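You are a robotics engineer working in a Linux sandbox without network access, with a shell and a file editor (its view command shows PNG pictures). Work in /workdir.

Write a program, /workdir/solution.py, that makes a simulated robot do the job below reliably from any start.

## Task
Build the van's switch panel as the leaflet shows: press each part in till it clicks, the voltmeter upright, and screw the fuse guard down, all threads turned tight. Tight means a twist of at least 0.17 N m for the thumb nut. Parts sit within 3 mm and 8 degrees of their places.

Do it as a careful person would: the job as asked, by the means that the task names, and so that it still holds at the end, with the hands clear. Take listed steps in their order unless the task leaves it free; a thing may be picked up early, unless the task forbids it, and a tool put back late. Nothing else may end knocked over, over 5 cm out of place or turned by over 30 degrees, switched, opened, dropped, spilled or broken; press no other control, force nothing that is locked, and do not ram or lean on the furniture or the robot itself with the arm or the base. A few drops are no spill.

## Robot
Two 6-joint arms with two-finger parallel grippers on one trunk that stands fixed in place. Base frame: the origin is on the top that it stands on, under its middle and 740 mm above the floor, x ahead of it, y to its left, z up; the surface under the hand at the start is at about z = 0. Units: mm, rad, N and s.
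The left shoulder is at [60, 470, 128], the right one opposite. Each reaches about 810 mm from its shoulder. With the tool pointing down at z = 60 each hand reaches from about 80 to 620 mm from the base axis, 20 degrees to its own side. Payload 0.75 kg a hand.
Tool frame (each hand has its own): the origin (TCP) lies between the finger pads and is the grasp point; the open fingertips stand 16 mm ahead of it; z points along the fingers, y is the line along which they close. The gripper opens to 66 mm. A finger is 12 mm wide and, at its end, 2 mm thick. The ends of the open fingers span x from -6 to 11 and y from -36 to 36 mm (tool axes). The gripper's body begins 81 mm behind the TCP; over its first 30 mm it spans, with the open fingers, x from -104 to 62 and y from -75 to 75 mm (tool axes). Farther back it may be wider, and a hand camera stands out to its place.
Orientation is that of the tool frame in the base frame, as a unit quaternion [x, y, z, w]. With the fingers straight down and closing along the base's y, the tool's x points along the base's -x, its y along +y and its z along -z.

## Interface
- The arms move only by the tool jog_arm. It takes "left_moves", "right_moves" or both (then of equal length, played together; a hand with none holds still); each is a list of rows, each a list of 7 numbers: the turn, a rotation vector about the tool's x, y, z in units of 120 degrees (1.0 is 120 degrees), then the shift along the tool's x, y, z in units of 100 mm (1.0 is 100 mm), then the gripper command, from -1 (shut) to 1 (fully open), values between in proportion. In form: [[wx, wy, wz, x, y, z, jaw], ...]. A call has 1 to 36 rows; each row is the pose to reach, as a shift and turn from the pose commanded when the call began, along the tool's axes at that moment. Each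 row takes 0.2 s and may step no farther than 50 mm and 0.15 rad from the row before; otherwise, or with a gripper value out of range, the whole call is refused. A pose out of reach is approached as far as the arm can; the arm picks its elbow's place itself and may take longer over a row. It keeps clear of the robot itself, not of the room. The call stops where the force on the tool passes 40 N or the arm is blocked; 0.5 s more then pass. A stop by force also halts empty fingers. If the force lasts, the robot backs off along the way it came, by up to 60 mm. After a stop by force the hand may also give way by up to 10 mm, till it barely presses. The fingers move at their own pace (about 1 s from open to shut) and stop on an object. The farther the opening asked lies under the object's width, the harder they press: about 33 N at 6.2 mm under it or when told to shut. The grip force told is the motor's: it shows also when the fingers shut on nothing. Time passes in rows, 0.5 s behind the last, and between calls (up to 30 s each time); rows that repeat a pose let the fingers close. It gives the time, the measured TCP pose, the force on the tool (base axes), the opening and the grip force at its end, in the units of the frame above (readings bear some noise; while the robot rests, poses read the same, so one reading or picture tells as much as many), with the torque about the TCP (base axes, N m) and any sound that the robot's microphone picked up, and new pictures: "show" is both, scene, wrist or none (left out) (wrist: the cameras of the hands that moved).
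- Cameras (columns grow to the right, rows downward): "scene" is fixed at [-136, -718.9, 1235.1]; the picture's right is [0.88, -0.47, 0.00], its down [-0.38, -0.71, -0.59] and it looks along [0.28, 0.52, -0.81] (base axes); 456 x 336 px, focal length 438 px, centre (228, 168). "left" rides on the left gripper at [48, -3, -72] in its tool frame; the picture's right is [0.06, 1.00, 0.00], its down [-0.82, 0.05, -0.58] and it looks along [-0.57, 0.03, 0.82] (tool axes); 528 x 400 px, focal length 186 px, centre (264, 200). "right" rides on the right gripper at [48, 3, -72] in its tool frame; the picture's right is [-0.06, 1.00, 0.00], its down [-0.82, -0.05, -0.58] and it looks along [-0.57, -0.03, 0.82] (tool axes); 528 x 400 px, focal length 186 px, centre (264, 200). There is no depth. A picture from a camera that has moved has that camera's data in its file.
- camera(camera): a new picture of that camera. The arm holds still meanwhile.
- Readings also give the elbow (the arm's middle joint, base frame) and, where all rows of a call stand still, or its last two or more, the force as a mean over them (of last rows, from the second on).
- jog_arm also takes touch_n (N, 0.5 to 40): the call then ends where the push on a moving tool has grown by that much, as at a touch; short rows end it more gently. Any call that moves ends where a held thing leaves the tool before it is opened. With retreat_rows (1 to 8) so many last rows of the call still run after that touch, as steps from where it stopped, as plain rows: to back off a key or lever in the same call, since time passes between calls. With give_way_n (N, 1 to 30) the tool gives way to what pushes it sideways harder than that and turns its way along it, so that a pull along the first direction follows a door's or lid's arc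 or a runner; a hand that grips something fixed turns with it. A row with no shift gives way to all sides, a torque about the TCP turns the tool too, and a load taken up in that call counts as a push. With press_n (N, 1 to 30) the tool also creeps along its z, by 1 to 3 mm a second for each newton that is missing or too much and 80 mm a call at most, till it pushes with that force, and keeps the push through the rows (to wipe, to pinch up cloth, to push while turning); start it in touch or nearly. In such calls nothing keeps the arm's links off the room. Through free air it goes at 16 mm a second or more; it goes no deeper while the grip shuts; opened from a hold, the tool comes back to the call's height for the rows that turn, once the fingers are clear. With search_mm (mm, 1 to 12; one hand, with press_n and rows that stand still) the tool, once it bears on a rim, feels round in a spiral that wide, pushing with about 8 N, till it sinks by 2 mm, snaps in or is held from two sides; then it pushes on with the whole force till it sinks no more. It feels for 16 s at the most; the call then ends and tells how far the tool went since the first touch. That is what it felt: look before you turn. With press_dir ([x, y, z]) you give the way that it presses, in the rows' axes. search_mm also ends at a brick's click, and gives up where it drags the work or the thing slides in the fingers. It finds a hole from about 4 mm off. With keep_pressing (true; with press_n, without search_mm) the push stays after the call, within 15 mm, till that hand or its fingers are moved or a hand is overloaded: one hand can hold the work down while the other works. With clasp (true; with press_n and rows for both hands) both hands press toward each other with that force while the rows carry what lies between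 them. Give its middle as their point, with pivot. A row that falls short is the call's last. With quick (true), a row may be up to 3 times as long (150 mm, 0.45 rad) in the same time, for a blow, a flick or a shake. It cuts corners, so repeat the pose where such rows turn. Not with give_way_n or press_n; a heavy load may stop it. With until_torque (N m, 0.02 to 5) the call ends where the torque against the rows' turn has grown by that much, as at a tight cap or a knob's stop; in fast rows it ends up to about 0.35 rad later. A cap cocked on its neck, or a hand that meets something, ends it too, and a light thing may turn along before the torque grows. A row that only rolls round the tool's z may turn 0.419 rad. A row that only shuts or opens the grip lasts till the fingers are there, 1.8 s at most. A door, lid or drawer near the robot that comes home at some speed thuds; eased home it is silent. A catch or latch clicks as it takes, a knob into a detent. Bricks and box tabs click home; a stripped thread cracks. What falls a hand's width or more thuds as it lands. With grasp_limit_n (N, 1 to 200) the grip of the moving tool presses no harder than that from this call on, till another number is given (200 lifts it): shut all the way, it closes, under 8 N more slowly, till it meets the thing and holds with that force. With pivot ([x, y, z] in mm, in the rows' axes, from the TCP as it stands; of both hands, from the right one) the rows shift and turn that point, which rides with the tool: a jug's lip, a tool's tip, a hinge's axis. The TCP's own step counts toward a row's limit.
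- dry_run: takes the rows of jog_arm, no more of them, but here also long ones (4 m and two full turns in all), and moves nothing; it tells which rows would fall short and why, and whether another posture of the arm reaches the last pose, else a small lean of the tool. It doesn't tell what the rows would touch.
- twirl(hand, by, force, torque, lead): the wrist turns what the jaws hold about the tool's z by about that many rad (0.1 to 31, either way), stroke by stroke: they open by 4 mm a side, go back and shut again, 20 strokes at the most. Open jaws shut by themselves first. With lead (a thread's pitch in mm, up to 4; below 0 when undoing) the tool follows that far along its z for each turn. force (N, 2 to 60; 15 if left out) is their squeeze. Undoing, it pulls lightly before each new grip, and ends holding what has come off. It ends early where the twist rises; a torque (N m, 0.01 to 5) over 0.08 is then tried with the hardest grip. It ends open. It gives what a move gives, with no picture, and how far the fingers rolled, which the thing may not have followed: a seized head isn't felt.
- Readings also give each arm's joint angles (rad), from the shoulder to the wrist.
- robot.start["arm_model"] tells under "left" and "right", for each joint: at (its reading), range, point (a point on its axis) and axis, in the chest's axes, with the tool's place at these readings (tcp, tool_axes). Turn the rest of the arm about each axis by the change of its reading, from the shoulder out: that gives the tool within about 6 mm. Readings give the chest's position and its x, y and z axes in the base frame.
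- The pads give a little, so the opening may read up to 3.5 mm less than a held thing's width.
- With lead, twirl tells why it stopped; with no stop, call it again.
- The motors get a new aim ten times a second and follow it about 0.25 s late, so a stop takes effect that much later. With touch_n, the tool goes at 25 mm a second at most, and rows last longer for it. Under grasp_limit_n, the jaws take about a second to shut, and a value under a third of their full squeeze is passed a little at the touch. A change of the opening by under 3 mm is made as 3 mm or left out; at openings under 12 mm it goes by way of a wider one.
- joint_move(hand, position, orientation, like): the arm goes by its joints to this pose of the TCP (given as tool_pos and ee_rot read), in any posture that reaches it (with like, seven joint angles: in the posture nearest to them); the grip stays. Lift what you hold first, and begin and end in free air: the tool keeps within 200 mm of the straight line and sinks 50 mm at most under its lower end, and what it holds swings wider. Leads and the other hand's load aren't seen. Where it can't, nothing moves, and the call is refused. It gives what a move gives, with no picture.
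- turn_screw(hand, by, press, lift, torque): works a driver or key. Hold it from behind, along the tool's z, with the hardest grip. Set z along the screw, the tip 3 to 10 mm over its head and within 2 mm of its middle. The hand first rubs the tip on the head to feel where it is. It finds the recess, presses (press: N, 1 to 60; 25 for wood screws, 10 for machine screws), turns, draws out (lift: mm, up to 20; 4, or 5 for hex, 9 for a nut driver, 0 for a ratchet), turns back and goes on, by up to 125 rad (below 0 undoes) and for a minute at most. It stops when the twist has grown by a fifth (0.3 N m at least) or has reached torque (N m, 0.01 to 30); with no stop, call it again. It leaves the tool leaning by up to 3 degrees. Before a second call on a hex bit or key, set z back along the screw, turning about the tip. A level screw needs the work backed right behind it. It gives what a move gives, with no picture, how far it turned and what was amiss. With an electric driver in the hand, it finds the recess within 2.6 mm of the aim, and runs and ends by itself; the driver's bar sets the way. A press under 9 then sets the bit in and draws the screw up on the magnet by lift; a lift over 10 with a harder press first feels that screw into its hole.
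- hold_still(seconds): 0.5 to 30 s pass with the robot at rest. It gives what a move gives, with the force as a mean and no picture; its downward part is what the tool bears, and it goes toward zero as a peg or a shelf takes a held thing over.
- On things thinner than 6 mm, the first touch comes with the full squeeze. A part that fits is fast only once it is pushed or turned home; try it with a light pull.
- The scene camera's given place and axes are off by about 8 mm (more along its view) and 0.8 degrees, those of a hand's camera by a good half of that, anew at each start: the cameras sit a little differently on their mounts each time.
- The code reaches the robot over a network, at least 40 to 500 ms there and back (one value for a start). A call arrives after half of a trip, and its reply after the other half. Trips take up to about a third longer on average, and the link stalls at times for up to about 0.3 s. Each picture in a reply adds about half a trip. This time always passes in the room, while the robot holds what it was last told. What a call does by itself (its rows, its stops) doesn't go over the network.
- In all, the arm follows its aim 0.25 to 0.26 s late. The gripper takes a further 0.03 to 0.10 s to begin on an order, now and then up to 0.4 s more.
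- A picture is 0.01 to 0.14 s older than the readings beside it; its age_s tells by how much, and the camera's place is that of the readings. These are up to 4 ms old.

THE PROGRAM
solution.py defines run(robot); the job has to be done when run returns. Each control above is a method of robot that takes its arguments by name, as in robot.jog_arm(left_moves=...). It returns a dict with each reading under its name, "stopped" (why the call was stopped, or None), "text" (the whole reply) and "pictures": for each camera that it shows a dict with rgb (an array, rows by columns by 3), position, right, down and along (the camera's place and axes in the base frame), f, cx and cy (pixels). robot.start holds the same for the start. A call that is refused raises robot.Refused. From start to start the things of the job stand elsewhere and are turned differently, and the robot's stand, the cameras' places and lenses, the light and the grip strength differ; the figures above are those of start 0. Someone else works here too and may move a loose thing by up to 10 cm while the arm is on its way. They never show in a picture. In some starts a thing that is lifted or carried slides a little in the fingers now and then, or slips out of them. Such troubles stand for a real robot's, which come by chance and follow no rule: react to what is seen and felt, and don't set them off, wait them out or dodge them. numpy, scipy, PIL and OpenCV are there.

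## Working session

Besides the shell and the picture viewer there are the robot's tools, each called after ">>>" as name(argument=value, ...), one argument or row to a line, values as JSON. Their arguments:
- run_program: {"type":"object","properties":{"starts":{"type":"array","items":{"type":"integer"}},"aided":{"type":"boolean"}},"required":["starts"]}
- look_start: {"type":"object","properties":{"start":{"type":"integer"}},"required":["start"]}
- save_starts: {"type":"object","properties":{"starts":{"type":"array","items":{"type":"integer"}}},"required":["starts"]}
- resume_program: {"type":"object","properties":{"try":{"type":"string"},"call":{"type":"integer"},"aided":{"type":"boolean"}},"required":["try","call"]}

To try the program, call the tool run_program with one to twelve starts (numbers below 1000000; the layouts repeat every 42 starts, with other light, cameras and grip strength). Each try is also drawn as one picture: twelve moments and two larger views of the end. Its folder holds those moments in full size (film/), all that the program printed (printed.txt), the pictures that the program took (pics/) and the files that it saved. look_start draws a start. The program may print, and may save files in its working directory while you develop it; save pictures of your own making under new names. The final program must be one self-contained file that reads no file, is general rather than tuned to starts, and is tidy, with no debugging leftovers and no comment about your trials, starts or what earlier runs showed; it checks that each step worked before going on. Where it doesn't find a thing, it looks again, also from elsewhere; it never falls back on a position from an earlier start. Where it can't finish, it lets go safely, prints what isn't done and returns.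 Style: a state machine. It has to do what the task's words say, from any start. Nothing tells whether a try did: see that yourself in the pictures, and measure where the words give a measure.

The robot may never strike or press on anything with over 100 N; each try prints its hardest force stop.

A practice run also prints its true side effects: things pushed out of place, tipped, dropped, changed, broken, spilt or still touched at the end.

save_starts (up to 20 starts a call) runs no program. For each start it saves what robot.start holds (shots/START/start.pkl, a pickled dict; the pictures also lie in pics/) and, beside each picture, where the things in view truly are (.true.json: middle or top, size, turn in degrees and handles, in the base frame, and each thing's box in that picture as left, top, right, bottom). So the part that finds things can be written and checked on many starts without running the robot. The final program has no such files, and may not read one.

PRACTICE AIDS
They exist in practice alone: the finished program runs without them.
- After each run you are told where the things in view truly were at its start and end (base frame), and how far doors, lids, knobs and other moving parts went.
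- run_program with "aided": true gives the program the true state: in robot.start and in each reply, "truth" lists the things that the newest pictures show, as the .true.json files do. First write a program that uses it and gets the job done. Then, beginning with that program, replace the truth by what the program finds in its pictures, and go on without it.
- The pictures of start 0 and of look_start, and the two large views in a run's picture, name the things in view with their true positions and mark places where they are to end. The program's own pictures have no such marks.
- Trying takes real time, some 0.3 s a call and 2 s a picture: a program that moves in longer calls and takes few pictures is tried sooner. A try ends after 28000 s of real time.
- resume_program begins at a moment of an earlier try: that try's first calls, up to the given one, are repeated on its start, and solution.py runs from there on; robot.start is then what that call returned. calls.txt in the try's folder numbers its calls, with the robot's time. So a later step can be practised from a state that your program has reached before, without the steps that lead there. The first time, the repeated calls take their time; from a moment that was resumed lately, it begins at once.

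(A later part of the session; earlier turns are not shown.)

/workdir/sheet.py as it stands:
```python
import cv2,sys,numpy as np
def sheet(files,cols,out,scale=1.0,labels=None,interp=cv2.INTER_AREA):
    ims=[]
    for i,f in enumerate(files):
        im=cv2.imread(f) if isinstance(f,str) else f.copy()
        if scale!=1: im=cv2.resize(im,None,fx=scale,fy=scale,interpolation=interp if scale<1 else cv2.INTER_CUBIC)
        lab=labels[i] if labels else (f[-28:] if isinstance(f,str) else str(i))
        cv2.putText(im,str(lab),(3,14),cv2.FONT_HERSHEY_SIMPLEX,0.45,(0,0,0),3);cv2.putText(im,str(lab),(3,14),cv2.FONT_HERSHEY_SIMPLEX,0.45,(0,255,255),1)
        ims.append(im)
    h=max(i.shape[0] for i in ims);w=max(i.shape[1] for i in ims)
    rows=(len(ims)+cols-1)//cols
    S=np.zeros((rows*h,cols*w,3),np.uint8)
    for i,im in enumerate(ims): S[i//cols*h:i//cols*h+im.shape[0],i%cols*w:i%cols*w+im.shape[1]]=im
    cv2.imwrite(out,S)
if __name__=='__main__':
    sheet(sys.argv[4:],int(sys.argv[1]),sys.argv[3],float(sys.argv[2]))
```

>>> run_program(
  starts=[126,129,134,136,143,145,152,159,164,166],
  aided=true,
)

```text
start 126: the program ran to its end; ended at 3019 s after 1238 calls; force stops 0; side effects: none; picture: runs/045_start126/film.png
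truly, at the start (base frame, mm): fuse guard middle [406.0, -302.0, 18.0], turned 93.0 degrees; rocker module middle [180.0, 392.0, 17.0], turned 173.0 degrees; rocker module middle [196.0, 271.0, 21.0], turned -17.0 degrees; rocker module middle [175.0, 180.0, 16.0], turned -172.0 degrees; rocker module middle [374.0, 304.0, 21.0], turned 13.0 degrees; blade fuse middle [411.0, 255.0, 12.0], turned 69.0 degrees; blade fuse middle [434.0, 398.0, 12.0], turned 173.0 degrees; blade fuse middle [320.0, 323.0, 12.0], turned 8.0 degrees; voltmeter middle [216.0, -268.0, 26.0], turned -161.0 degrees; charging module middle [503.0, -289.0, 17.0], turned -89.0 degrees; outlet module middle [199.0, -198.0, 26.0], turned 79.0 degrees; dimmer knob middle [326.0, -374.0, 17.0], turned -8.0 degrees; thumb nut middle [345.0, -316.0, 16.0], turned 87.0 degrees; thumb nut middle [286.0, -456.0, 12.0], turned -33.0 degrees; switch console middle [340.0, -20.0, 45.0], turned -90.0 degrees; switch kit board middle [330.0, -20.0, 11.0], turned -90.0 degrees
truly, at the end (base frame, mm): fuse guard middle [293.0, 29.0, 62.0], turned 90.0 degrees; rocker module middle [373.0, 87.0, 48.0], turned 89.0 degrees; rocker module middle [373.0, 48.0, 48.0], turned 91.0 degrees; rocker module middle [373.0, 9.0, 48.0], turned 91.0 degrees; rocker module middle [373.0, -30.0, 48.0], turned -90.0 degrees; blade fuse middle [293.0, 87.0, 57.0], turned 90.0 degrees; blade fuse middle [293.0, 48.0, 56.0], turned 90.0 degrees; voltmeter middle [373.0, -99.0, 46.0], turned -91.0 degrees; charging module middle [373.0, -151.0, 46.0], turned -49.0 degrees; outlet module middle [299.0, -151.0, 46.0], turned 118.0 degrees; dimmer knob middle [299.0, -106.0, 64.0], turned 46.0 degrees; thumb nut middle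 [293.0, 119.0, 77.0], turned 8.0 degrees; thumb nut middle [293.0, -62.0, 77.0], turned 69.0 degrees; orange t-shirt middle [398.0, -757.0, 32.0], its own corners (two of the hem, then the upper outer ends) [[337.0, -761.0, 2.0], [390.0, -755.0, 1.0], [431.0, -858.0, 1.0], [347.0, -682.0, 1.0]], the middle of its top edge [481.0, -766.0, 3.0], 18% lying open
red rocker: it has shifted in the fingers
orange fuse: it is not where it was seen
blue fuse: it did not click home
The panel is built.

start 129: the program ran to its end; ended at 2571 s after 1170 calls; force stops 0; side effects: none; picture: runs/045_start129/film.png
truly, at the start (base frame, mm): fuse guard middle [406.0, -409.0, 18.0], turned 72.0 degrees; rocker module middle [308.0, 378.0, 21.0], turned 44.0 degrees; rocker module middle [195.0, 246.0, 21.0], turned -67.0 degrees; rocker module middle [298.0, 303.0, 21.0], turned 96.0 degrees; rocker module middle [409.0, 285.0, 21.0], turned 154.0 degrees; blade fuse middle [185.0, 178.0, 7.0], turned -91.0 degrees; blade fuse middle [411.0, 369.0, 12.0], turned 81.0 degrees; blade fuse middle [388.0, 407.0, 12.0], turned 106.0 degrees; voltmeter middle [163.0, -171.0, 16.0], turned -85.0 degrees; charging module middle [220.0, -392.0, 26.0], turned -76.0 degrees; outlet module middle [379.0, -248.0, 26.0], turned 67.0 degrees; dimmer knob middle [302.0, -442.0, 17.0], turned 65.0 degrees; thumb nut middle [223.0, -252.0, 16.0], turned 58.0 degrees; thumb nut middle [439.0, -267.0, 16.0], turned 3.0 degrees; switch console middle [340.0, -20.0, 45.0], turned -90.0 degrees; switch kit board middle [330.0, -20.0, 11.0], turned -90.0 degrees
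truly, at the end (base frame, mm): fuse guard middle [293.0, 29.0, 62.0], turned 90.0 degrees; rocker module middle [374.0, 88.0, 48.0], turned 90.0 degrees; rocker module middle [374.0, 49.0, 48.0], turned 90.0 degrees; rocker module middle [373.0, 10.0, 48.0], turned 90.0 degrees; rocker module middle [373.0, -29.0, 48.0], turned 90.0 degrees; blade fuse middle [293.0, 88.0, 56.0], turned 90.0 degrees; blade fuse middle [293.0, 49.0, 56.0], turned 90.0 degrees; voltmeter middle [374.0, -98.0, 46.0], turned -93.0 degrees; charging module middle [374.0, -150.0, 46.0], turned 42.0 degrees; outlet module middle [300.0, -150.0, 46.0], turned 18.0 degrees; dimmer knob middle [300.0, -105.0, 64.0], turned -65.0 degrees; thumb nut middle [293.0, -61.0, 77.0], turned 37.0 degrees; thumb nut middle [293.0, 120.0, 78.0], turned 79.0 degrees; orange t-shirt middle [398.0, -757.0, 32.0], its own corners (two of the hem, then the upper outer ends) [[337.0, -761.0, 2.0], [390.0, -755.0, 1.0], [431.0, -858.0, 1.0], [347.0, -682.0, 1.0]], the middle of its top edge [481.0, -766.0, 3.0], 18% lying open
green rocker: it is not where it was seen
blue fuse: the fingers did not close on it
blue fuse: the left arm was stopped: stopped in row 7 (left hand): the held thing left the tool; the commanded pose is now the measured one
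blue fuse: it is not where it was seen
left nut: it has shifted in the fingers
The panel is built.

start 134: the program ran to its end; ended at 2696 s after 1110 calls; force stops 0; side effects: none; picture: runs/045_start134/film.png
truly, at the start (base frame, mm): fuse guard middle [295.0, -321.0, 18.0], turned -178.0 degrees; rocker module middle [175.0, 256.0, 15.0], turned -180.0 degrees; rocker module middle [448.0, 290.0, 21.0], turned -64.0 degrees; rocker module middle [223.0, 190.0, 21.0], turned -151.0 degrees; rocker module middle [176.0, 389.0, 17.0], turned -163.0 degrees; blade fuse middle [187.0, 46.0, 10.0], turned -43.0 degrees; blade fuse middle [225.0, 307.0, 12.0], turned -18.0 degrees; blade fuse middle [213.0, 130.0, 12.0], turned -4.0 degrees; blade fuse middle [361.0, 353.0, 12.0], turned 25.0 degrees; voltmeter middle [211.0, -5.0, 26.0], turned 166.0 degrees; charging module middle [242.0, -482.0, 16.0], turned 175.0 degrees; outlet module middle [461.0, -384.0, 26.0], turned 174.0 degrees; dimmer knob middle [194.0, -382.0, 17.0], turned 124.0 degrees; thumb nut middle [181.0, -437.0, 10.0], turned 44.0 degrees; thumb nut middle [325.0, -386.0, 16.0], turned -90.0 degrees; switch console middle [340.0, -20.0, 45.0], turned -90.0 degrees
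truly, at the end (base frame, mm): fuse guard middle [293.0, 28.0, 62.0], turned -90.0 degrees; rocker module middle [373.0, 87.0, 48.0], turned 89.0 degrees; rocker module middle [374.0, 48.0, 48.0], turned 90.0 degrees; rocker module middle [373.0, 9.0, 48.0], turned 90.0 degrees; rocker module middle [373.0, -30.0, 48.0], turned 89.0 degrees; blade fuse middle [293.0, 87.0, 56.0], turned 90.0 degrees; blade fuse middle [293.0, 48.0, 56.0], turned 89.0 degrees; voltmeter middle [373.0, -99.0, 46.0], turned -91.0 degrees; charging module middle [373.0, -151.0, 46.0], turned -32.0 degrees; outlet module middle [299.0, -151.0, 46.0], turned -97.0 degrees; dimmer knob middle [299.0, -106.0, 64.0], turned -141.0 degrees; thumb nut middle [293.0, -62.0, 78.0], turned 160.0 degrees; thumb nut middle [293.0, 119.0, 77.0], turned -173.0 degrees; orange t-shirt middle [399.0, -757.0, 32.0], its own corners (two of the hem, then the upper outer ends) [[337.0, -761.0, 2.0], [390.0, -755.0, 1.0], [432.0, -858.0, 1.0], [348.0, -682.0, 1.0]], the middle of its top edge [481.0, -766.0, 3.0], 18% lying open
right nut: the right arm was stopped: stopped in row 1 (right hand): the held thing left the tool; the commanded pose is now the measured one
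The panel is built.

start 136: the program ran to its end; ended at 2581 s after 1137 calls; force stops 0; side effects: none; picture: runs/045_start136/film.png
truly, at the start (base frame, mm): fuse guard middle [368.0, -497.0, 18.0], turned 124.0 degrees; rocker module middle [229.0, -8.0, 21.0], turned -12.0 degrees; rocker module middle [192.0, 194.0, 20.0], turned 100.0 degrees; rocker module middle [433.0, 338.0, 21.0], turned -48.0 degrees; rocker module middle [213.0, 125.0, 21.0], turned 37.0 degrees; blade fuse middle [173.0, 24.0, 3.0], turned 119.0 degrees; blade fuse middle [375.0, 357.0, 12.0], turned -64.0 degrees; blade fuse middle [447.0, 255.0, 12.0], turned 32.0 degrees; blade fuse middle [222.0, 55.0, 12.0], turned -102.0 degrees; voltmeter middle [219.0, -72.0, 26.0], turned -174.0 degrees; charging module middle [206.0, -472.0, 26.0], turned -37.0 degrees; outlet module middle [210.0, -357.0, 26.0], turned 160.0 degrees; dimmer knob middle [264.0, -398.0, 17.0], turned 93.0 degrees; thumb nut middle [482.0, -350.0, 12.0], turned 94.0 degrees; thumb nut middle [235.0, -174.0, 16.0], turned -93.0 degrees; switch console middle [340.0, -70.0, 45.0], turned -90.0 degrees
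truly, at the end (base frame, mm): fuse guard middle [293.0, -22.0, 62.0], turned 90.0 degrees; rocker module middle [373.0, 37.0, 48.0], turned 89.0 degrees; rocker module middle [373.0, -2.0, 48.0], turned 90.0 degrees; rocker module middle [373.0, -41.0, 48.0], turned 91.0 degrees; rocker module middle [373.0, -80.0, 48.0], turned 89.0 degrees; blade fuse middle [293.0, 37.0, 56.0], turned 90.0 degrees; blade fuse middle [293.0, -1.0, 56.0], turned 89.0 degrees; voltmeter middle [373.0, -149.0, 46.0], turned -93.0 degrees; charging module middle [373.0, -201.0, 46.0], turned 26.0 degrees; outlet module middle [299.0, -201.0, 46.0], turned -137.0 degrees; dimmer knob middle [299.0, -156.0, 64.0], turned 109.0 degrees; thumb nut middle [293.0, -112.0, 77.0], turned 3.0 degrees; thumb nut middle [293.0, 69.0, 77.0], turned 158.0 degrees; orange t-shirt middle [398.0, -807.0, 32.0], its own corners (two of the hem, then the upper outer ends) [[337.0, -811.0, 2.0], [390.0, -805.0, 1.0], [431.0, -908.0, 1.0], [347.0, -732.0, 1.0]], the middle of its top edge [481.0, -816.0, 3.0], 18% lying open
green rocker: it is not where it was seen
right nut: the right arm was stopped: stopped in row 1 (right hand): the held thing left the tool; the commanded pose is now the measured one
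The panel is built.

start 143: the program ran to its end; ended at 2584 s after 1165 calls; force stops 0; side effects: none; picture: runs/045_start143/film.png
truly, at the start (base frame, mm): fuse guard middle [405.0, -280.0, 18.0], turned -88.0 degrees; rocker module middle [285.0, 416.0, 21.0], turned -80.0 degrees; rocker module middle [370.0, 429.0, 21.0], turned -169.0 degrees; rocker module middle [230.0, 42.0, 21.0], turned -5.0 degrees; rocker module middle [301.0, 231.0, 21.0], turned -55.0 degrees; blade fuse middle [241.0, 204.0, 12.0], turned -106.0 degrees; blade fuse middle [163.0, 270.0, 3.0], turned 51.0 degrees; blade fuse middle [294.0, 362.0, 12.0], turned -101.0 degrees; blade fuse middle [407.0, 320.0, 12.0], turned 23.0 degrees; voltmeter middle [197.0, -204.0, 26.0], turned -143.0 degrees; charging module middle [310.0, -322.0, 26.0], turned -102.0 degrees; outlet module middle [163.0, -344.0, 16.0], turned 81.0 degrees; dimmer knob middle [204.0, -420.0, 12.0], turned 0.0 degrees; thumb nut middle [350.0, -275.0, 16.0], turned -177.0 degrees; thumb nut middle [459.0, -244.0, 16.0], turned -89.0 degrees; switch console middle [340.0, 30.0, 45.0], turned -90.0 degrees
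truly, at the end (base frame, mm): fuse guard middle [294.0, 79.0, 62.0], turned -90.0 degrees; rocker module middle [373.0, 137.0, 48.0], turned 90.0 degrees; rocker module middle [373.0, 98.0, 48.0], turned 91.0 degrees; rocker module middle [373.0, 59.0, 48.0], turned 90.0 degrees; rocker module middle [373.0, 20.0, 48.0], turned 90.0 degrees; blade fuse middle [293.0, 137.0, 56.0], turned 90.0 degrees; blade fuse middle [293.0, 98.0, 56.0], turned 90.0 degrees; voltmeter middle [373.0, -49.0, 46.0], turned -89.0 degrees; charging module middle [373.0, -101.0, 46.0], turned -11.0 degrees; outlet module middle [299.0, -101.0, 46.0], turned 102.0 degrees; dimmer knob middle [299.0, -56.0, 64.0], turned 36.0 degrees; thumb nut middle [293.0, 169.0, 77.0], turned -28.0 degrees; thumb nut middle [293.0, -12.0, 78.0], turned 59.0 degrees; orange t-shirt middle [398.0, -707.0, 32.0], its own corners (two of the hem, then the upper outer ends) [[337.0, -711.0, 2.0], [390.0, -705.0, 1.0], [431.0, -808.0, 1.0], [347.0, -632.0, 1.0]], the middle of its top edge [481.0, -716.0, 3.0], 18% lying open
voltmeter: it has shifted in the fingers
orange fuse: it did not click home
brown fuse: it did not click home
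left nut: it does not lie as it did
left nut: it is not where it was seen
The panel is built.

start 145: the program ran to its end; ended at 1070 s after 344 calls; force stops 0; side effects: none; picture: runs/045_start145/film.png
truly, at the start (base frame, mm): fuse guard middle [405.0, -330.0, 18.0], turned -88.0 degrees; rocker module middle [181.0, 145.0, 18.0], turned 166.0 degrees; rocker module middle [183.0, 306.0, 19.0], turned -168.0 degrees; rocker module middle [176.0, -32.0, 17.0], turned -152.0 degrees; rocker module middle [423.0, 203.0, 21.0], turned 152.0 degrees; blade fuse middle [359.0, 425.0, 3.0], turned -113.0 degrees; blade fuse middle [370.0, 267.0, 12.0], turned 79.0 degrees; blade fuse middle [304.0, 235.0, 12.0], turned -50.0 degrees; blade fuse middle [434.0, 279.0, 12.0], turned 46.0 degrees; voltmeter middle [195.0, -264.0, 26.0], turned -163.0 degrees; charging module middle [351.0, -256.0, 26.0], turned -163.0 degrees; outlet module middle [259.0, -422.0, 26.0], turned 147.0 degrees; dimmer knob middle [479.0, -273.0, 13.0], turned -123.0 degrees; thumb nut middle [469.0, -347.0, 16.0], turned 169.0 degrees; thumb nut middle [332.0, -437.0, 16.0], turned 141.0 degrees; orange t-shirt middle [398.0, -757.0, 32.0], its own corners (two of the hem, then the upper outer ends) [[337.0, -761.0, 2.0], [390.0, -755.0, 1.0], [431.0, -858.0, 1.0], [347.0, -682.0, 1.0]], the middle of its top edge [481.0, -766.0, 3.0], 18% lying open
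truly, at the end (base frame, mm): fuse guard middle [405.0, -330.0, 18.0], turned -88.0 degrees; rocker module middle [373.0, 88.0, 48.0], turned 90.0 degrees; rocker module middle [183.0, 306.0, 19.0], turned -168.0 degrees; rocker module middle [175.0, -33.0, 17.0], turned -151.0 degrees; rocker module middle [423.0, 203.0, 21.0], turned 152.0 degrees; blade fuse middle [370.0, 267.0, 12.0], turned 79.0 degrees; blade fuse middle [304.0, 235.0, 12.0], turned -50.0 degrees; voltmeter middle [195.0, -264.0, 26.0], turned -163.0 degrees; charging module middle [351.0, -256.0, 26.0], turned -163.0 degrees; outlet module middle [259.0, -422.0, 26.0], turned 147.0 degrees; dimmer knob middle [479.0, -273.0, 13.0], turned -123.0 degrees; thumb nut middle [469.0, -347.0, 16.0], turned 169.0 degrees; thumb nut middle [332.0, -437.0, 16.0], turned 141.0 degrees; orange t-shirt middle [398.0, -757.0, 32.0], its own corners (two of the hem, then the upper outer ends) [[337.0, -761.0, 2.0], [390.0, -755.0, 1.0], [431.0, -858.0, 1.0], [347.0, -682.0, 1.0]], the middle of its top edge [481.0, -766.0, 3.0], 18% lying open
blue rocker: the left arm fell short of its aim
blue rocker: the left arm fell short of its aim
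blue rocker: the left arm fell short of its aim
blue rocker: the left arm fell short of its aim
blue rocker: the left arm fell short of its aim
blue rocker: the left arm fell short of its aim
blue rocker: the left arm fell short of its aim
blue rocker: the left arm fell short of its aim
blue rocker: the left arm fell short of its aim
blue rocker: the left arm fell short of its aim
blue rocker: the left arm fell short of its aim
blue rocker: the left arm fell short of its aim
blue rocker: the left arm fell short of its aim
blue rocker: the left arm fell short of its aim
blue rocker: the left arm fell short of its aim
blue rocker: the left arm fell short of its aim
blue rocker: the left arm fell short of its aim
blue rocker: the left arm fell short of its aim
blue rocker: the left arm fell short of its aim
blue rocker: the left arm fell short of its aim
Not done: blue rocker, green rocker, red rocker, voltmeter, charger, outlet, knob, orange fuse, red fuse, brown fuse, blue fuse, guard, left nut, right nut

start 152: the program ran to its end; ended at 2541 s after 1154 calls; force stops 0; side effects: none; picture: runs/045_start152/film.png
truly, at the start (base frame, mm): fuse guard middle [357.0, -438.0, 18.0], turned 3.0 degrees; rocker module middle [192.0, 54.0, 21.0], turned -76.0 degrees; rocker module middle [389.0, 320.0, 21.0], turned 127.0 degrees; rocker module middle [439.0, 241.0, 21.0], turned -120.0 degrees; rocker module middle [291.0, 305.0, 21.0], turned -172.0 degrees; blade fuse middle [290.0, 226.0, 12.0], turned 96.0 degrees; blade fuse middle [207.0, 303.0, 12.0], turned -173.0 degrees; blade fuse middle [446.0, 337.0, 12.0], turned -117.0 degrees; blade fuse middle [262.0, 185.0, 12.0], turned -85.0 degrees; voltmeter middle [154.0, -367.0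, 16.0], turned -53.0 degrees; charging module middle [345.0, -241.0, 26.0], turned -91.0 degrees; outlet module middle [417.0, -273.0, 26.0], turned 69.0 degrees; dimmer knob middle [456.0, -329.0, 17.0], turned 55.0 degrees; thumb nut middle [197.0, -295.0, 16.0], turned -95.0 degrees; thumb nut middle [208.0, -129.0, 16.0], turned -76.0 degrees; switch console middle [340.0, -20.0, 45.0], turned -90.0 degrees
truly, at the end (base frame, mm): fuse guard middle [294.0, 29.0, 62.0], turned 90.0 degrees; rocker module middle [373.0, 88.0, 48.0], turned -89.0 degrees; rocker module middle [373.0, 49.0, 48.0], turned 90.0 degrees; rocker module middle [373.0, 10.0, 48.0], turned 90.0 degrees; rocker module middle [373.0, -29.0, 48.0], turned 90.0 degrees; blade fuse middle [293.0, 88.0, 56.0], turned 91.0 degrees; blade fuse middle [293.0, 49.0, 56.0], turned 90.0 degrees; voltmeter middle [373.0, -98.0, 46.0], turned -90.0 degrees; charging module middle [373.0, -150.0, 46.0], turned -90.0 degrees; outlet module middle [299.0, -150.0, 46.0], turned -146.0 degrees; dimmer knob middle [299.0, -105.0, 64.0], turned -111.0 degrees; thumb nut middle [293.0, -61.0, 77.0], turned 39.0 degrees; thumb nut middle [293.0, 120.0, 77.0], turned 70.0 degrees; orange t-shirt middle [398.0, -757.0, 32.0], its own corners (two of the hem, then the upper outer ends) [[337.0, -761.0, 2.0], [390.0, -755.0, 1.0], [431.0, -858.0, 1.0], [347.0, -682.0, 1.0]], the middle of its top edge [481.0, -766.0, 3.0], 18% lying open
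voltmeter: it does not lie as it did
outlet: it has shifted in the fingers
brown fuse: the left arm was stopped: stopped in row 17 (left hand): the held thing left the tool; the commanded pose is now the measured one
brown fuse: it is not where it was seen
The panel is built.

start 159: the program ran to its end; ended at 1542 s after 517 calls; force stops 0; side effects: none; picture: runs/045_start159/film.png
truly, at the start (base frame, mm): fuse guard middle [412.0, -431.0, 18.0], turned 111.0 degrees; rocker module middle [251.0, 384.0, 21.0], turned -20.0 degrees; rocker module middle [377.0, 357.0, 21.0], turned -160.0 degrees; rocker module middle [289.0, 199.0, 21.0], turned -112.0 degrees; rocker module middle [258.0, 262.0, 21.0], turned 74.0 degrees; blade fuse middle [357.0, 405.0, 12.0], turned 161.0 degrees; blade fuse middle [218.0, 197.0, 12.0], turned -98.0 degrees; blade fuse middle [429.0, 319.0, 12.0], turned 161.0 degrees; blade fuse middle [194.0, 166.0, 12.0], turned -132.0 degrees; voltmeter middle [461.0, -252.0, 26.0], turned 20.0 degrees; charging module middle [347.0, -292.0, 26.0], turned 123.0 degrees; outlet module middle [207.0, -15.0, 26.0], turned 5.0 degrees; dimmer knob middle [217.0, -149.0, 17.0], turned -73.0 degrees; thumb nut middle [180.0, -229.0, 9.0], turned 45.0 degrees; thumb nut middle [181.0, -377.0, 10.0], turned 14.0 degrees; switch console middle [340.0, -20.0, 45.0], turned -90.0 degrees
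truly, at the end (base frame, mm): fuse guard middle [412.0, -431.0, 18.0], turned 111.0 degrees; rocker module middle [374.0, 88.0, 48.0], turned 91.0 degrees; rocker module middle [374.0, 49.0, 48.0], turned 89.0 degrees; rocker module middle [374.0, 10.0, 48.0], turned 91.0 degrees; rocker module middle [374.0, -29.0, 48.0], turned 90.0 degrees; charging module middle [347.0, -292.0, 26.0], turned 123.0 degrees; outlet module middle [228.0, -259.0, 26.0], turned -19.0 degrees; dimmer knob middle [217.0, -149.0, 17.0], turned -73.0 degrees; thumb nut middle [180.0, -229.0, 9.0], turned 45.0 degrees; thumb nut middle [181.0, -377.0, 10.0], turned 15.0 degrees; orange t-shirt middle [398.0, -757.0, 32.0], its own corners (two of the hem, then the upper outer ends) [[337.0, -761.0, 2.0], [390.0, -755.0, 1.0], [431.0, -858.0, 1.0], [347.0, -682.0, 1.0]], the middle of its top edge [481.0, -766.0, 3.0], 18% lying open
voltmeter: the left arm fell short of its aim
voltmeter: the left arm fell short of its aim
voltmeter: there is no way to grip it
voltmeter: there is no way to grip it
voltmeter: the left arm fell short of its aim
voltmeter: there is no way to grip it
voltmeter: there is no way to grip it
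voltmeter: there is no way to grip it
voltmeter: there is no way to grip it
voltmeter: there is no way to grip it
voltmeter: there is no way to grip it
voltmeter: there is no way to grip it
voltmeter: there is no way to grip it
voltmeter: there is no way to grip it
voltmeter: there is no way to grip it
voltmeter: there is no way to grip it
voltmeter: there is no way to grip it
voltmeter: the left arm fell short of its aim
voltmeter: there is no way to grip it
voltmeter: there is no way to grip it
Not done: voltmeter, charger, outlet, knob, orange fuse, red fuse, brown fuse, blue fuse, guard, left nut, right nut

start 164: the program ran to its end; ended at 1216 s after 470 calls; force stops 0; side effects: none; picture: runs/045_start164/film.png
truly, at the start (base frame, mm): fuse guard middle [405.0, -330.0, 18.0], turned -88.0 degrees; rocker module middle [444.0, 262.0, 21.0], turned -44.0 degrees; rocker module middle [414.0, 329.0, 21.0], turned -160.0 degrees; rocker module middle [181.0, 264.0, 18.0], turned 171.0 degrees; rocker module middle [248.0, 391.0, 21.0], turned -39.0 degrees; blade fuse middle [186.0, 370.0, 9.0], turned -77.0 degrees; blade fuse middle [183.0, 76.0, 7.0], turned 116.0 degrees; blade fuse middle [408.0, 203.0, 12.0], turned -109.0 degrees; blade fuse middle [200.0, 211.0, 12.0], turned 138.0 degrees; voltmeter middle [312.0, -480.0, 16.0], turned 7.0 degrees; charging module middle [213.0, -438.0, 26.0], turned 75.0 degrees; outlet module middle [320.0, -338.0, 26.0], turned 97.0 degrees; dimmer knob middle [181.0, -211.0, 13.0], turned -118.0 degrees; thumb nut middle [457.0, -282.0, 16.0], turned 161.0 degrees; thumb nut middle [463.0, -334.0, 16.0], turned -156.0 degrees; orange t-shirt middle [398.0, -757.0, 32.0], its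 own corners (two of the hem, then the upper outer ends) [[337.0, -761.0, 2.0], [390.0, -755.0, 1.0], [431.0, -858.0, 1.0], [347.0, -682.0, 1.0]], the middle of its top edge [481.0, -766.0, 3.0], 18% lying open
truly, at the end (base frame, mm): fuse guard middle [405.0, -330.0, 18.0], turned -88.0 degrees; rocker module middle [374.0, 88.0, 48.0], turned 90.0 degrees; rocker module middle [374.0, 49.0, 48.0], turned 89.0 degrees; rocker module middle [374.0, 10.0, 48.0], turned 90.0 degrees; rocker module middle [374.0, -29.0, 48.0], turned 90.0 degrees; blade fuse middle [184.0, 368.0, 7.0], turned -85.0 degrees; blade fuse middle [182.0, 76.0, 7.0], turned 118.0 degrees; blade fuse middle [408.0, 203.0, 12.0], turned -109.0 degrees; blade fuse middle [200.0, 211.0, 12.0], turned 138.0 degrees; voltmeter middle [312.0, -480.0, 16.0], turned 7.0 degrees; charging module middle [213.0, -438.0, 26.0], turned 75.0 degrees; outlet module middle [320.0, -338.0, 26.0], turned 97.0 degrees; dimmer knob middle [181.0, -211.0, 13.0], turned -118.0 degrees; thumb nut middle [457.0, -282.0, 16.0], turned 161.0 degrees; thumb nut middle [463.0, -334.0, 16.0], turned -156.0 degrees; orange t-shirt middle [398.0, -757.0, 32.0], its own corners (two of the hem, then the upper outer ends) [[337.0, -761.0, 2.0], [390.0, -755.0, 1.0], [431.0, -858.0, 1.0], [347.0, -682.0, 1.0]], the middle of its top edge [481.0, -766.0, 3.0], 18% lying open
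voltmeter: it found no way there; nothing moved
voltmeter: the left arm fell short of its aim
voltmeter: it found no way there; nothing moved
voltmeter: there is no way to grip it
voltmeter: there is no way to grip it
voltmeter: the left arm fell short of its aim
voltmeter: there is no way to grip it
voltmeter: the left arm fell short of its aim
voltmeter: there is no way to grip it
voltmeter: the left arm fell short of its aim
voltmeter: there is no way to grip it
voltmeter: it does not lie as it did
voltmeter: there is no way to grip it
voltmeter: there is no way to grip it
voltmeter: there is no way to grip it
voltmeter: the left arm fell short of its aim
voltmeter: there is no way to grip it
voltmeter: the left arm fell short of its aim
voltmeter: there is no way to grip it
voltmeter: there is no way to grip it
Not done: voltmeter, charger, outlet, knob, orange fuse, red fuse, brown fuse, blue fuse, guard, left nut, right nut

start 166: the program ran to its end; ended at 2765 s after 1151 calls; force stops 0; side effects: none; picture: runs/045_start166/film.png
truly, at the start (base frame, mm): fuse guard middle [474.0, -369.0, 18.0], turned -35.0 degrees; rocker module middle [255.0, 253.0, 26.0], turned -86.0 degrees; rocker module middle [383.0, 280.0, 21.0], turned 48.0 degrees; rocker module middle [179.0, -15.0, 18.0], turned -164.0 degrees; rocker module middle [393.0, 347.0, 21.0], turned -65.0 degrees; blade fuse middle [199.0, 74.0, 12.0], turned 46.0 degrees; blade fuse middle [224.0, 301.0, 12.0], turned -96.0 degrees; blade fuse middle [228.0, 209.0, 12.0], turned -150.0 degrees; blade fuse middle [271.0, 416.0, 8.0], turned 113.0 degrees; voltmeter middle [158.0, -372.0, 16.0], turned 86.0 degrees; charging module middle [203.0, -165.0, 26.0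], turned -107.0 degrees; outlet module middle [212.0, -253.0, 26.0], turned -144.0 degrees; dimmer knob middle [261.0, -329.0, 17.0], turned -61.0 degrees; thumb nut middle [273.0, -389.0, 16.0], turned -86.0 degrees; thumb nut middle [333.0, -415.0, 16.0], turned -156.0 degrees; orange t-shirt middle [399.0, -757.0, 32.0], its own corners (two of the hem, then the upper outer ends) [[337.0, -761.0, 2.0], [390.0, -755.0, 1.0], [432.0, -858.0, 1.0], [348.0, -682.0, 1.0]], the middle of its top edge [481.0, -766.0, 3.0], 18% lying open
truly, at the end (base frame, mm): fuse guard middle [294.0, 29.0, 62.0], turned -90.0 degrees; rocker module middle [373.0, 88.0, 48.0], turned 90.0 degrees; rocker module middle [373.0, 49.0, 48.0], turned 91.0 degrees; rocker module middle [373.0, 10.0, 48.0], turned 90.0 degrees; rocker module middle [373.0, -29.0, 48.0], turned 90.0 degrees; blade fuse middle [293.0, 88.0, 56.0], turned 90.0 degrees; blade fuse middle [293.0, 49.0, 56.0], turned 90.0 degrees; voltmeter middle [373.0, -98.0, 46.0], turned -89.0 degrees; charging module middle [373.0, -150.0, 46.0], turned -156.0 degrees; outlet module middle [299.0, -150.0, 46.0], turned -12.0 degrees; dimmer knob middle [299.0, -105.0, 64.0], turned -25.0 degrees; thumb nut middle [293.0, -61.0, 77.0], turned 43.0 degrees; thumb nut middle [293.0, 120.0, 77.0], turned 112.0 degrees; orange t-shirt middle [399.0, -757.0, 32.0], its own corners (two of the hem, then the upper outer ends) [[337.0, -761.0, 2.0], [390.0, -755.0, 1.0], [432.0, -858.0, 1.0], [348.0, -682.0, 1.0]], the middle of its top edge [481.0, -766.0, 3.0], 18% lying open
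voltmeter: it does not lie as it did
blue fuse: the fingers did not close on it
The panel is built.
```

```bash
cd /workdir; for s in 145 159 164; do echo "--- $s"; n=$(grep -n "SHORT\|SETBACK" runs/045_start$s/log.txt | head -1 | cut -d: -f1); sed -n "$((n-12)),$((n+26))p" runs/045_start$s/log.txt | cut -c1-210; done; grep -c CRASH runs/045*/log.txt
```

```text
--- 145
push 0.0 [ 1.02 -0.38  8.03] [ 0.31 -0.09] [0. 0.] [0.  0.7 4.3] []
push 4.0 [1.06 0.19 7.49] [ 0.2  -0.06] [0. 0.] [-0.4  1.3  9. ] []
push 8.0 [0.98 0.07 6.63] [ 0.1  -0.03] [0. 0.] [ 0.3  0.2 12.5] []
push 12.0 [ 0.47 -0.06  4.27] [ 0. -0.] [0. 0.] [ 2.1 -0.6 10.1] []
push 12.0 [ 1.34 -0.    0.83] [ 0. -0.] [0. 0.] [ 0.   1.5 16.1] ['snap']
push 12.0 [ 1.28 -0.01  0.83] [ 0. -0.] [-0.24  0.  ] [ 3.5 -3.1 10.1] ['snap']
== done [yellow rocker] call 95 t 324.7 cpu 60 view 48
== choose [yellow rocker] call 95 t 324.7 cpu 60 view 48
== locate [blue rocker] call 95 t 324.7 cpu 60 view 48
close v48 q 0.69 [-156.6  326.3   17.6] [-0.99  0.6   0.02] 72 truth [-157.  326.   19.] yaw -168.0 tilt 75
== pick [blue rocker] call 100 t 344.7 cpu 61 view 51
plan 2.9 left tilt 30 lean 43 True 10.0
SHORT left hand out of rea row 5 (row 5: the arm would meet the robot's body; short by 5.0 mm and 0.0 rad) [ 0.   -0.06 -0.02 -0.03  0.05  0.07]
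SETBACK the left arm fell short of its aim
== recover [blue rocker] call 104 t 357.1 cpu 61 view 51
== choose [blue rocker] call 108 t 362.7 cpu 61 view 51
== locate [blue rocker] call 108 t 362.7 cpu 61 view 51
close v51 q 0.66 [-156.5  326.6   17.2] [-0.07  0.13 -0.09] 70 truth [-157.  326.   19.] yaw -168.0 tilt 75
== pick [blue rocker] call 112 t 380.0 cpu 63 view 54
plan 2.8 left tilt 30 lean 42 True 10.0
SHORT left hand out of rea row 2 (row 2: the arm would meet the robot's body; short by 9.0 mm and 0.0 rad) [ 0.   -0.05 -0.02 -0.03  0.04  0.06]
SETBACK the left arm fell short of its aim
== recover [blue rocker] call 116 t 391.8 cpu 63 view 54
== choose [blue rocker] call 120 t 397.4 cpu 63 view 54
== locate [blue rocker] call 120 t 397.4 cpu 63 view 54
close v54 q 0.67 [-156.4  326.7   17.3] [0.1  0.05 0.09] 70 truth [-157.  326.   19.] yaw -168.0 tilt 75
== pick [blue rocker] call 124 t 414.2 cpu 65 view 57
plan 2.8 left tilt 30 lean 42 True 10.0
SHORT left hand out of rea row 9 (row 9: the arm would meet the robot's body; short by 9.0 mm and 0.0 rad) [ 0.   -0.04 -0.02 -0.03  0.04  0.06]
SETBACK the left arm fell short of its aim
== recover [blue rocker] call 128 t 427.8 cpu 65 view 57
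== choose [blue rocker] call 132 t 433.3 cpu 65 view 57
== locate [blue rocker] call 132 t 433.3 cpu 65 view 57
close v57 q 0.70 [-156.4  326.5   17.2] [ 0.06 -0.17 -0.12] 72 truth [-157.  326.   19.] yaw -168.0 tilt 75
== pick [blue rocker] call 137 t 455.1 cpu 67 view 60
plan 2.9 left tilt 30 lean 43 True 10.0
SHORT left hand out of rea row 3 (row 3: the arm would meet the robot's body; short by 4.0 mm and 0.0 rad) [ 0.   -0.06 -0.02 -0.03  0.05  0.07]
SETBACK the left arm fell short of its aim
== recover [blue rocker] call 141 t 467.2 cpu 67 view 60
--- 159
push 0.0 [-0.04 -0.27  8.87] [-0.37 -0.11] [0. 0.] [ 0.  -0.2  1.8] []
push 0.0 [-0.01 -0.44  8.77] [-0.37 -0.11] [0. 0.] [-2.  -1.2  4. ] []
push 4.0 [0.59 0.25 8.39] [-0.25 -0.07] [0. 0.] [-1.1 -3.   5.9] []
push 8.0 [ 2.31 -0.66  7.17] [-0.12 -0.04] [0. 0.] [-0.8 -2.  11.2] []
push 8.0 [ 0.87 -1.08  6.99] [-0.12 -0.04] [-1.  0.] [2.  1.9 8.1] []
push 12.0 [ 0.68 -0.68  3.08] [-0. -0.] [-1.    0.03] [-0.2 -0.5 11.9] []
push 12.0 [ 0.7  -0.86  1.21] [-0. -0.] [-1.    0.03] [ 4.1  4.  10.1] ['snap']
push 12.0 [ 1.3  -0.56  0.69] [-0. -0.] [-1.    0.03] [-0.2 -3.2 16.3] ['snap']
push 16.0 [ 1.29 -0.7   0.59] [-0. -0.] [-1.22  0.03] [ 5.2  3.5 15.1] ['snap']
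== done [red rocker] call 329 t 955.7 cpu 118 view 90
== choose [red rocker] call 329 t 955.7 cpu 118 view 90
== locate [voltmeter] call 329 t 955.7 cpu 118 view 90
SHORT left hand out of rea row 30 (row 30: the arm would meet the robot's body; short by 1.0 mm and 0.105 rad) [-0.05  0.02 -0.01  0.02 -0.    0.12]
SETBACK the left arm fell short of its aim
== recover [voltmeter] call 334 t 979.4 cpu 118 view 91
== choose [voltmeter] call 338 t 986.4 cpu 118 view 91
== locate [voltmeter] call 338 t 986.4 cpu 118 view 91
SHORT left hand out of rea row 9 (row 9: the arm would meet the robot's body; short by 7.0 mm and 0.105 rad) [ 0.16  0.02 -0.01 -0.05  0.    0.18]
SETBACK the left arm fell short of its aim
== recover [voltmeter] call 342 t 994.8 cpu 118 view 92
== choose [voltmeter] call 346 t 1001.9 cpu 118 view 92
== locate [voltmeter] call 346 t 1001.9 cpu 118 view 92
close v92 q 0.46 [-192.5  461.    16.4] [ 7.29  3.49 -1.04] 80 truth [ 121. -232.   26.] yaw 20.0 tilt 0
dial None
== pick [voltmeter] call 350 t 1024.2 cpu 120 view 95
SETBACK there is no way to grip it
== recover [voltmeter] call 350 t 1024.2 cpu 120 view 95
== choose [voltmeter] call 354 t 1032.8 cpu 120 view 95
== locate [voltmeter] call 354 t 1032.8 cpu 120 view 95
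close v95 q 0.45 [-195.6  465.8   15.5] [-3.08  4.69 -0.95] 82 truth [ 121. -232.   26.] yaw 20.0 tilt 0
dial None
== pick [voltmeter] call 358 t 1048.4 cpu 121 view 98
SETBACK there is no way to grip it
== recover [voltmeter] call 358 t 1048.4 cpu 122 view 98
== choose [voltmeter] call 362 t 1057.0 cpu 122 view 98
== locate [voltmeter] call 362 t 1057.0 cpu 122 view 98
SHORT left hand out of rea row 22 (row 22: the arm would meet the robot's body; short by 2.0 mm and 0.122 rad) [ 0.07  0.02 -0.01 -0.03 -0.   -0.14]
SETBACK the left arm fell short of its aim
== recover [voltmeter] call 366 t 1071.4 cpu 122 view 99
--- 164
push 4.0 [-1.56  0.25  9.81] [-1.68  0.01] [0. 0.] [-2.2 -2.7  3.1] []
push 4.0 [-1.13 -0.17  8.6 ] [-1.68  0.01] [0. 0.] [0.2 2.1 2. ] []
push 4.0 [-1.49 -0.03  7.61] [-1.68  0.01] [0. 0.] [ 0.2 -2.4  9.3] []
push 8.0 [-1.24 -0.61  6.3 ] [-0.84  0.01] [0. 0.] [-1.3 -1.4 14.4] []
push 8.0 [-1.05 -0.41  3.96] [-0.84  0.01] [0. 0.] [-0.5 -1.7 12.3] []
push 8.0 [-0.93 -0.48  2.59] [-0.84  0.01] [0. 0.] [1.7 2.  4.8] []
push 8.0 [-0.44 -0.4   1.3 ] [-0.84  0.01] [0. 0.] [ 0.8 -1.7 12.3] ['snap']
push 8.0 [-0.03 -0.62  0.77] [-0.84  0.01] [0. 0.] [2.3 1.8 8.3] ['snap']
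push 12.0 [-0.07 -0.65  0.78] [-0.  0.] [0. 0.] [-2.8 -3.6 15.6] ['snap']
== done [red rocker] call 300 t 764.2 cpu 109 view 86
== choose [red rocker] call 300 t 764.2 cpu 109 view 86
== locate [voltmeter] call 300 t 764.2 cpu 109 view 86
SHORT left hand out of rea row 23 (row 23: the arm would meet the robot's body; short by 0.0 mm and 0.052 rad) [-0.14 -0.02  0.04  0.05 -0.01  0.98]
CRASH Traceback (most recent call last):
  File "solution.py", line 2110, in run
    state = state()
  File "solution.py", line 2247, in locate
    looks = bench.looks([arm.travel(bench.scene(), q, look=True) for q in postures])
                         ~~~~~~~~~~^^^^^^^^^^^^^^^^^^^^^^^^^^^^^
  File "solution.py", line 1636, in travel
    return self.follow(path, look)
           ~~~~~~~~~~~^^^^^^^^^^^^
  File "solution.py", line 1569, in follow
    return self.send(aims + aims[-1:] * (2 if look else 1), look)
           ~~~~~~~~~^^^^^^^^^^^^^^^^^^^^^^^^^^^^^^^^^^^^^^^^^^^^^
  File "solution.py", line 1562, in send
    self.reset_aim()
    ~~~~~~~~~~~~~~^^
  File "solution.py", line 1687, in reset_aim
    self.take_readings(self.robot.joint_move(
                       ~~~~~~~~~~~~~~~~~~~~~^
        hand=self.name, position=tool[:3, 3].tolist(), like=np.insert(q, 2, 0).tolist(),
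        ^^^^^^^^^^^^^^^^^^^^^^^^^^^^^^^^^^^^^^^^^^^^^^^^^^^^^^^^^^^^^^^^^^^^^^^^^^^^^^^^
        orientation=Rotation.from_matrix(tool[:3, :3]).as_quat().tolist()))
        ^^^^^^^^^^^^^^^^^^^^^^^^^^^^^^^^^^^^^^^^^^^^^^^^^^^^^^^^^^^^^^^^^^
  File "/workdir/dev.py", line 12, in g
    rep=f(**k); s.note(rep); STATE['n']+=1; STATE['t']=rep.get('t',STATE.get('t')); return rep
runs/045_start126/log.txt:0
runs/045_start129/log.txt:0
runs/045_start134/log.txt:0
runs/045_start136/log.txt:0
runs/045_start143/log.txt:0
runs/045_start145/log.txt:0
runs/045_start152/log.txt:0
runs/045_start159/log.txt:0
runs/045_start164/log.txt:2
runs/045_start166/log.txt:0
```

```bash
cd /workdir && ls -l --time-style=full-iso runs/045_start126/film.png runs/045_start126/m/0.pkl runs/045_start126/log.txt | cut -c30-; for s in 159 164; do grep -n "found\|lost\|review" runs/045_start$s/log.txt | cut -c1-120 | grep -v "rocker\|fuse\|nut"; grep "^close" runs/045_start$s/log.txt | tail -3 | cut -c1-150; done; ls runs/045_start159/f | tail -12 | tr '\n' ' '; python3 sheet.py 3 1 view/a.png runs/045_start159/v/{092,093,094}.png runs/045_start164/v/{090,091,092}.png
```

```text
417 1970-01-01 00:00:00.000000000 +0000 runs/045_start126/film.png
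915 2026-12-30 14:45:30.130105874 +0000 runs/045_start126/log.txt
064 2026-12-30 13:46:08.680297583 +0000 runs/045_start126/m/0.pkl
5:found charger 0.72 [   6.87 -272.03   26.19] 0
7:found outlet 0.68 [-133.34    4.21   28.42] 0
13:found knob 0.79 [-123.08 -129.46   18.49] 0
18:found guard 0.77 [  71.25 -410.46   18.5 ] 1
19:found voltmeter 0.47 [-199.8   457.48   17.4 ] 86
20:lost: []
close v138 q 0.40 [-195.6  458.9   16. ] [-0.84 -0.77 -0.45] 79 truth [ 121. -232.   26.] yaw 20.0 tilt 0
close v142 q 0.46 [-194.3  459.    18.3] [0.51 0.02 1.87] 85 truth [ 121. -232.   26.] yaw 20.0 tilt 0
close v145 q 0.35 [-194.8  458.4   22.5] [ 0.06 -0.35  6.05] 138 truth [ 121. -232.   26.] yaw 20.0 tilt 0
9:found outlet 0.64 [ -21.74 -318.43   25.12] 1
10:found charger 0.58 [-128.19 -418.82   25.91] 4
11:found knob 0.73 [-158.83 -190.92   12.76] 28
18:found guard 0.82 [  63.82 -310.91   17.09] 1
19:found voltmeter 0.48 [-240.23  404.43   15.26] 86
20:lost: []
208:SETBACK it found no way there; nothing moved
247:SETBACK it found no way there; nothing moved
close v118 q 0.45 [-237.9  403.1   17. ] [-0.71  1.06  0.56] 82 truth [ -28. -460.   16.] yaw 7.0 tilt 81
close v122 q 0.44 [-239.2  398.4   14.8] [-1.53 -5.15 -1.57] 84 truth [ -28. -460.   16.] yaw 7.0 tilt 81
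close v125 q 0.47 [-240.1  401.9   16.3] [-0.39  3.54 -0.08] 85 truth [ -28. -460.   16.] yaw 7.0 tilt 81
135_close_0.43.png 136_close_0.43.png 137_close_0.43.png 138_close_0.40.png 139_close_0.40.png 140_close_0.40.png 142_close_0.46.png 143_close_0.46.png 144_close_0.46.png 145_close_0.35.png 146_close_0.35.png 147_close_0.35.png 
```

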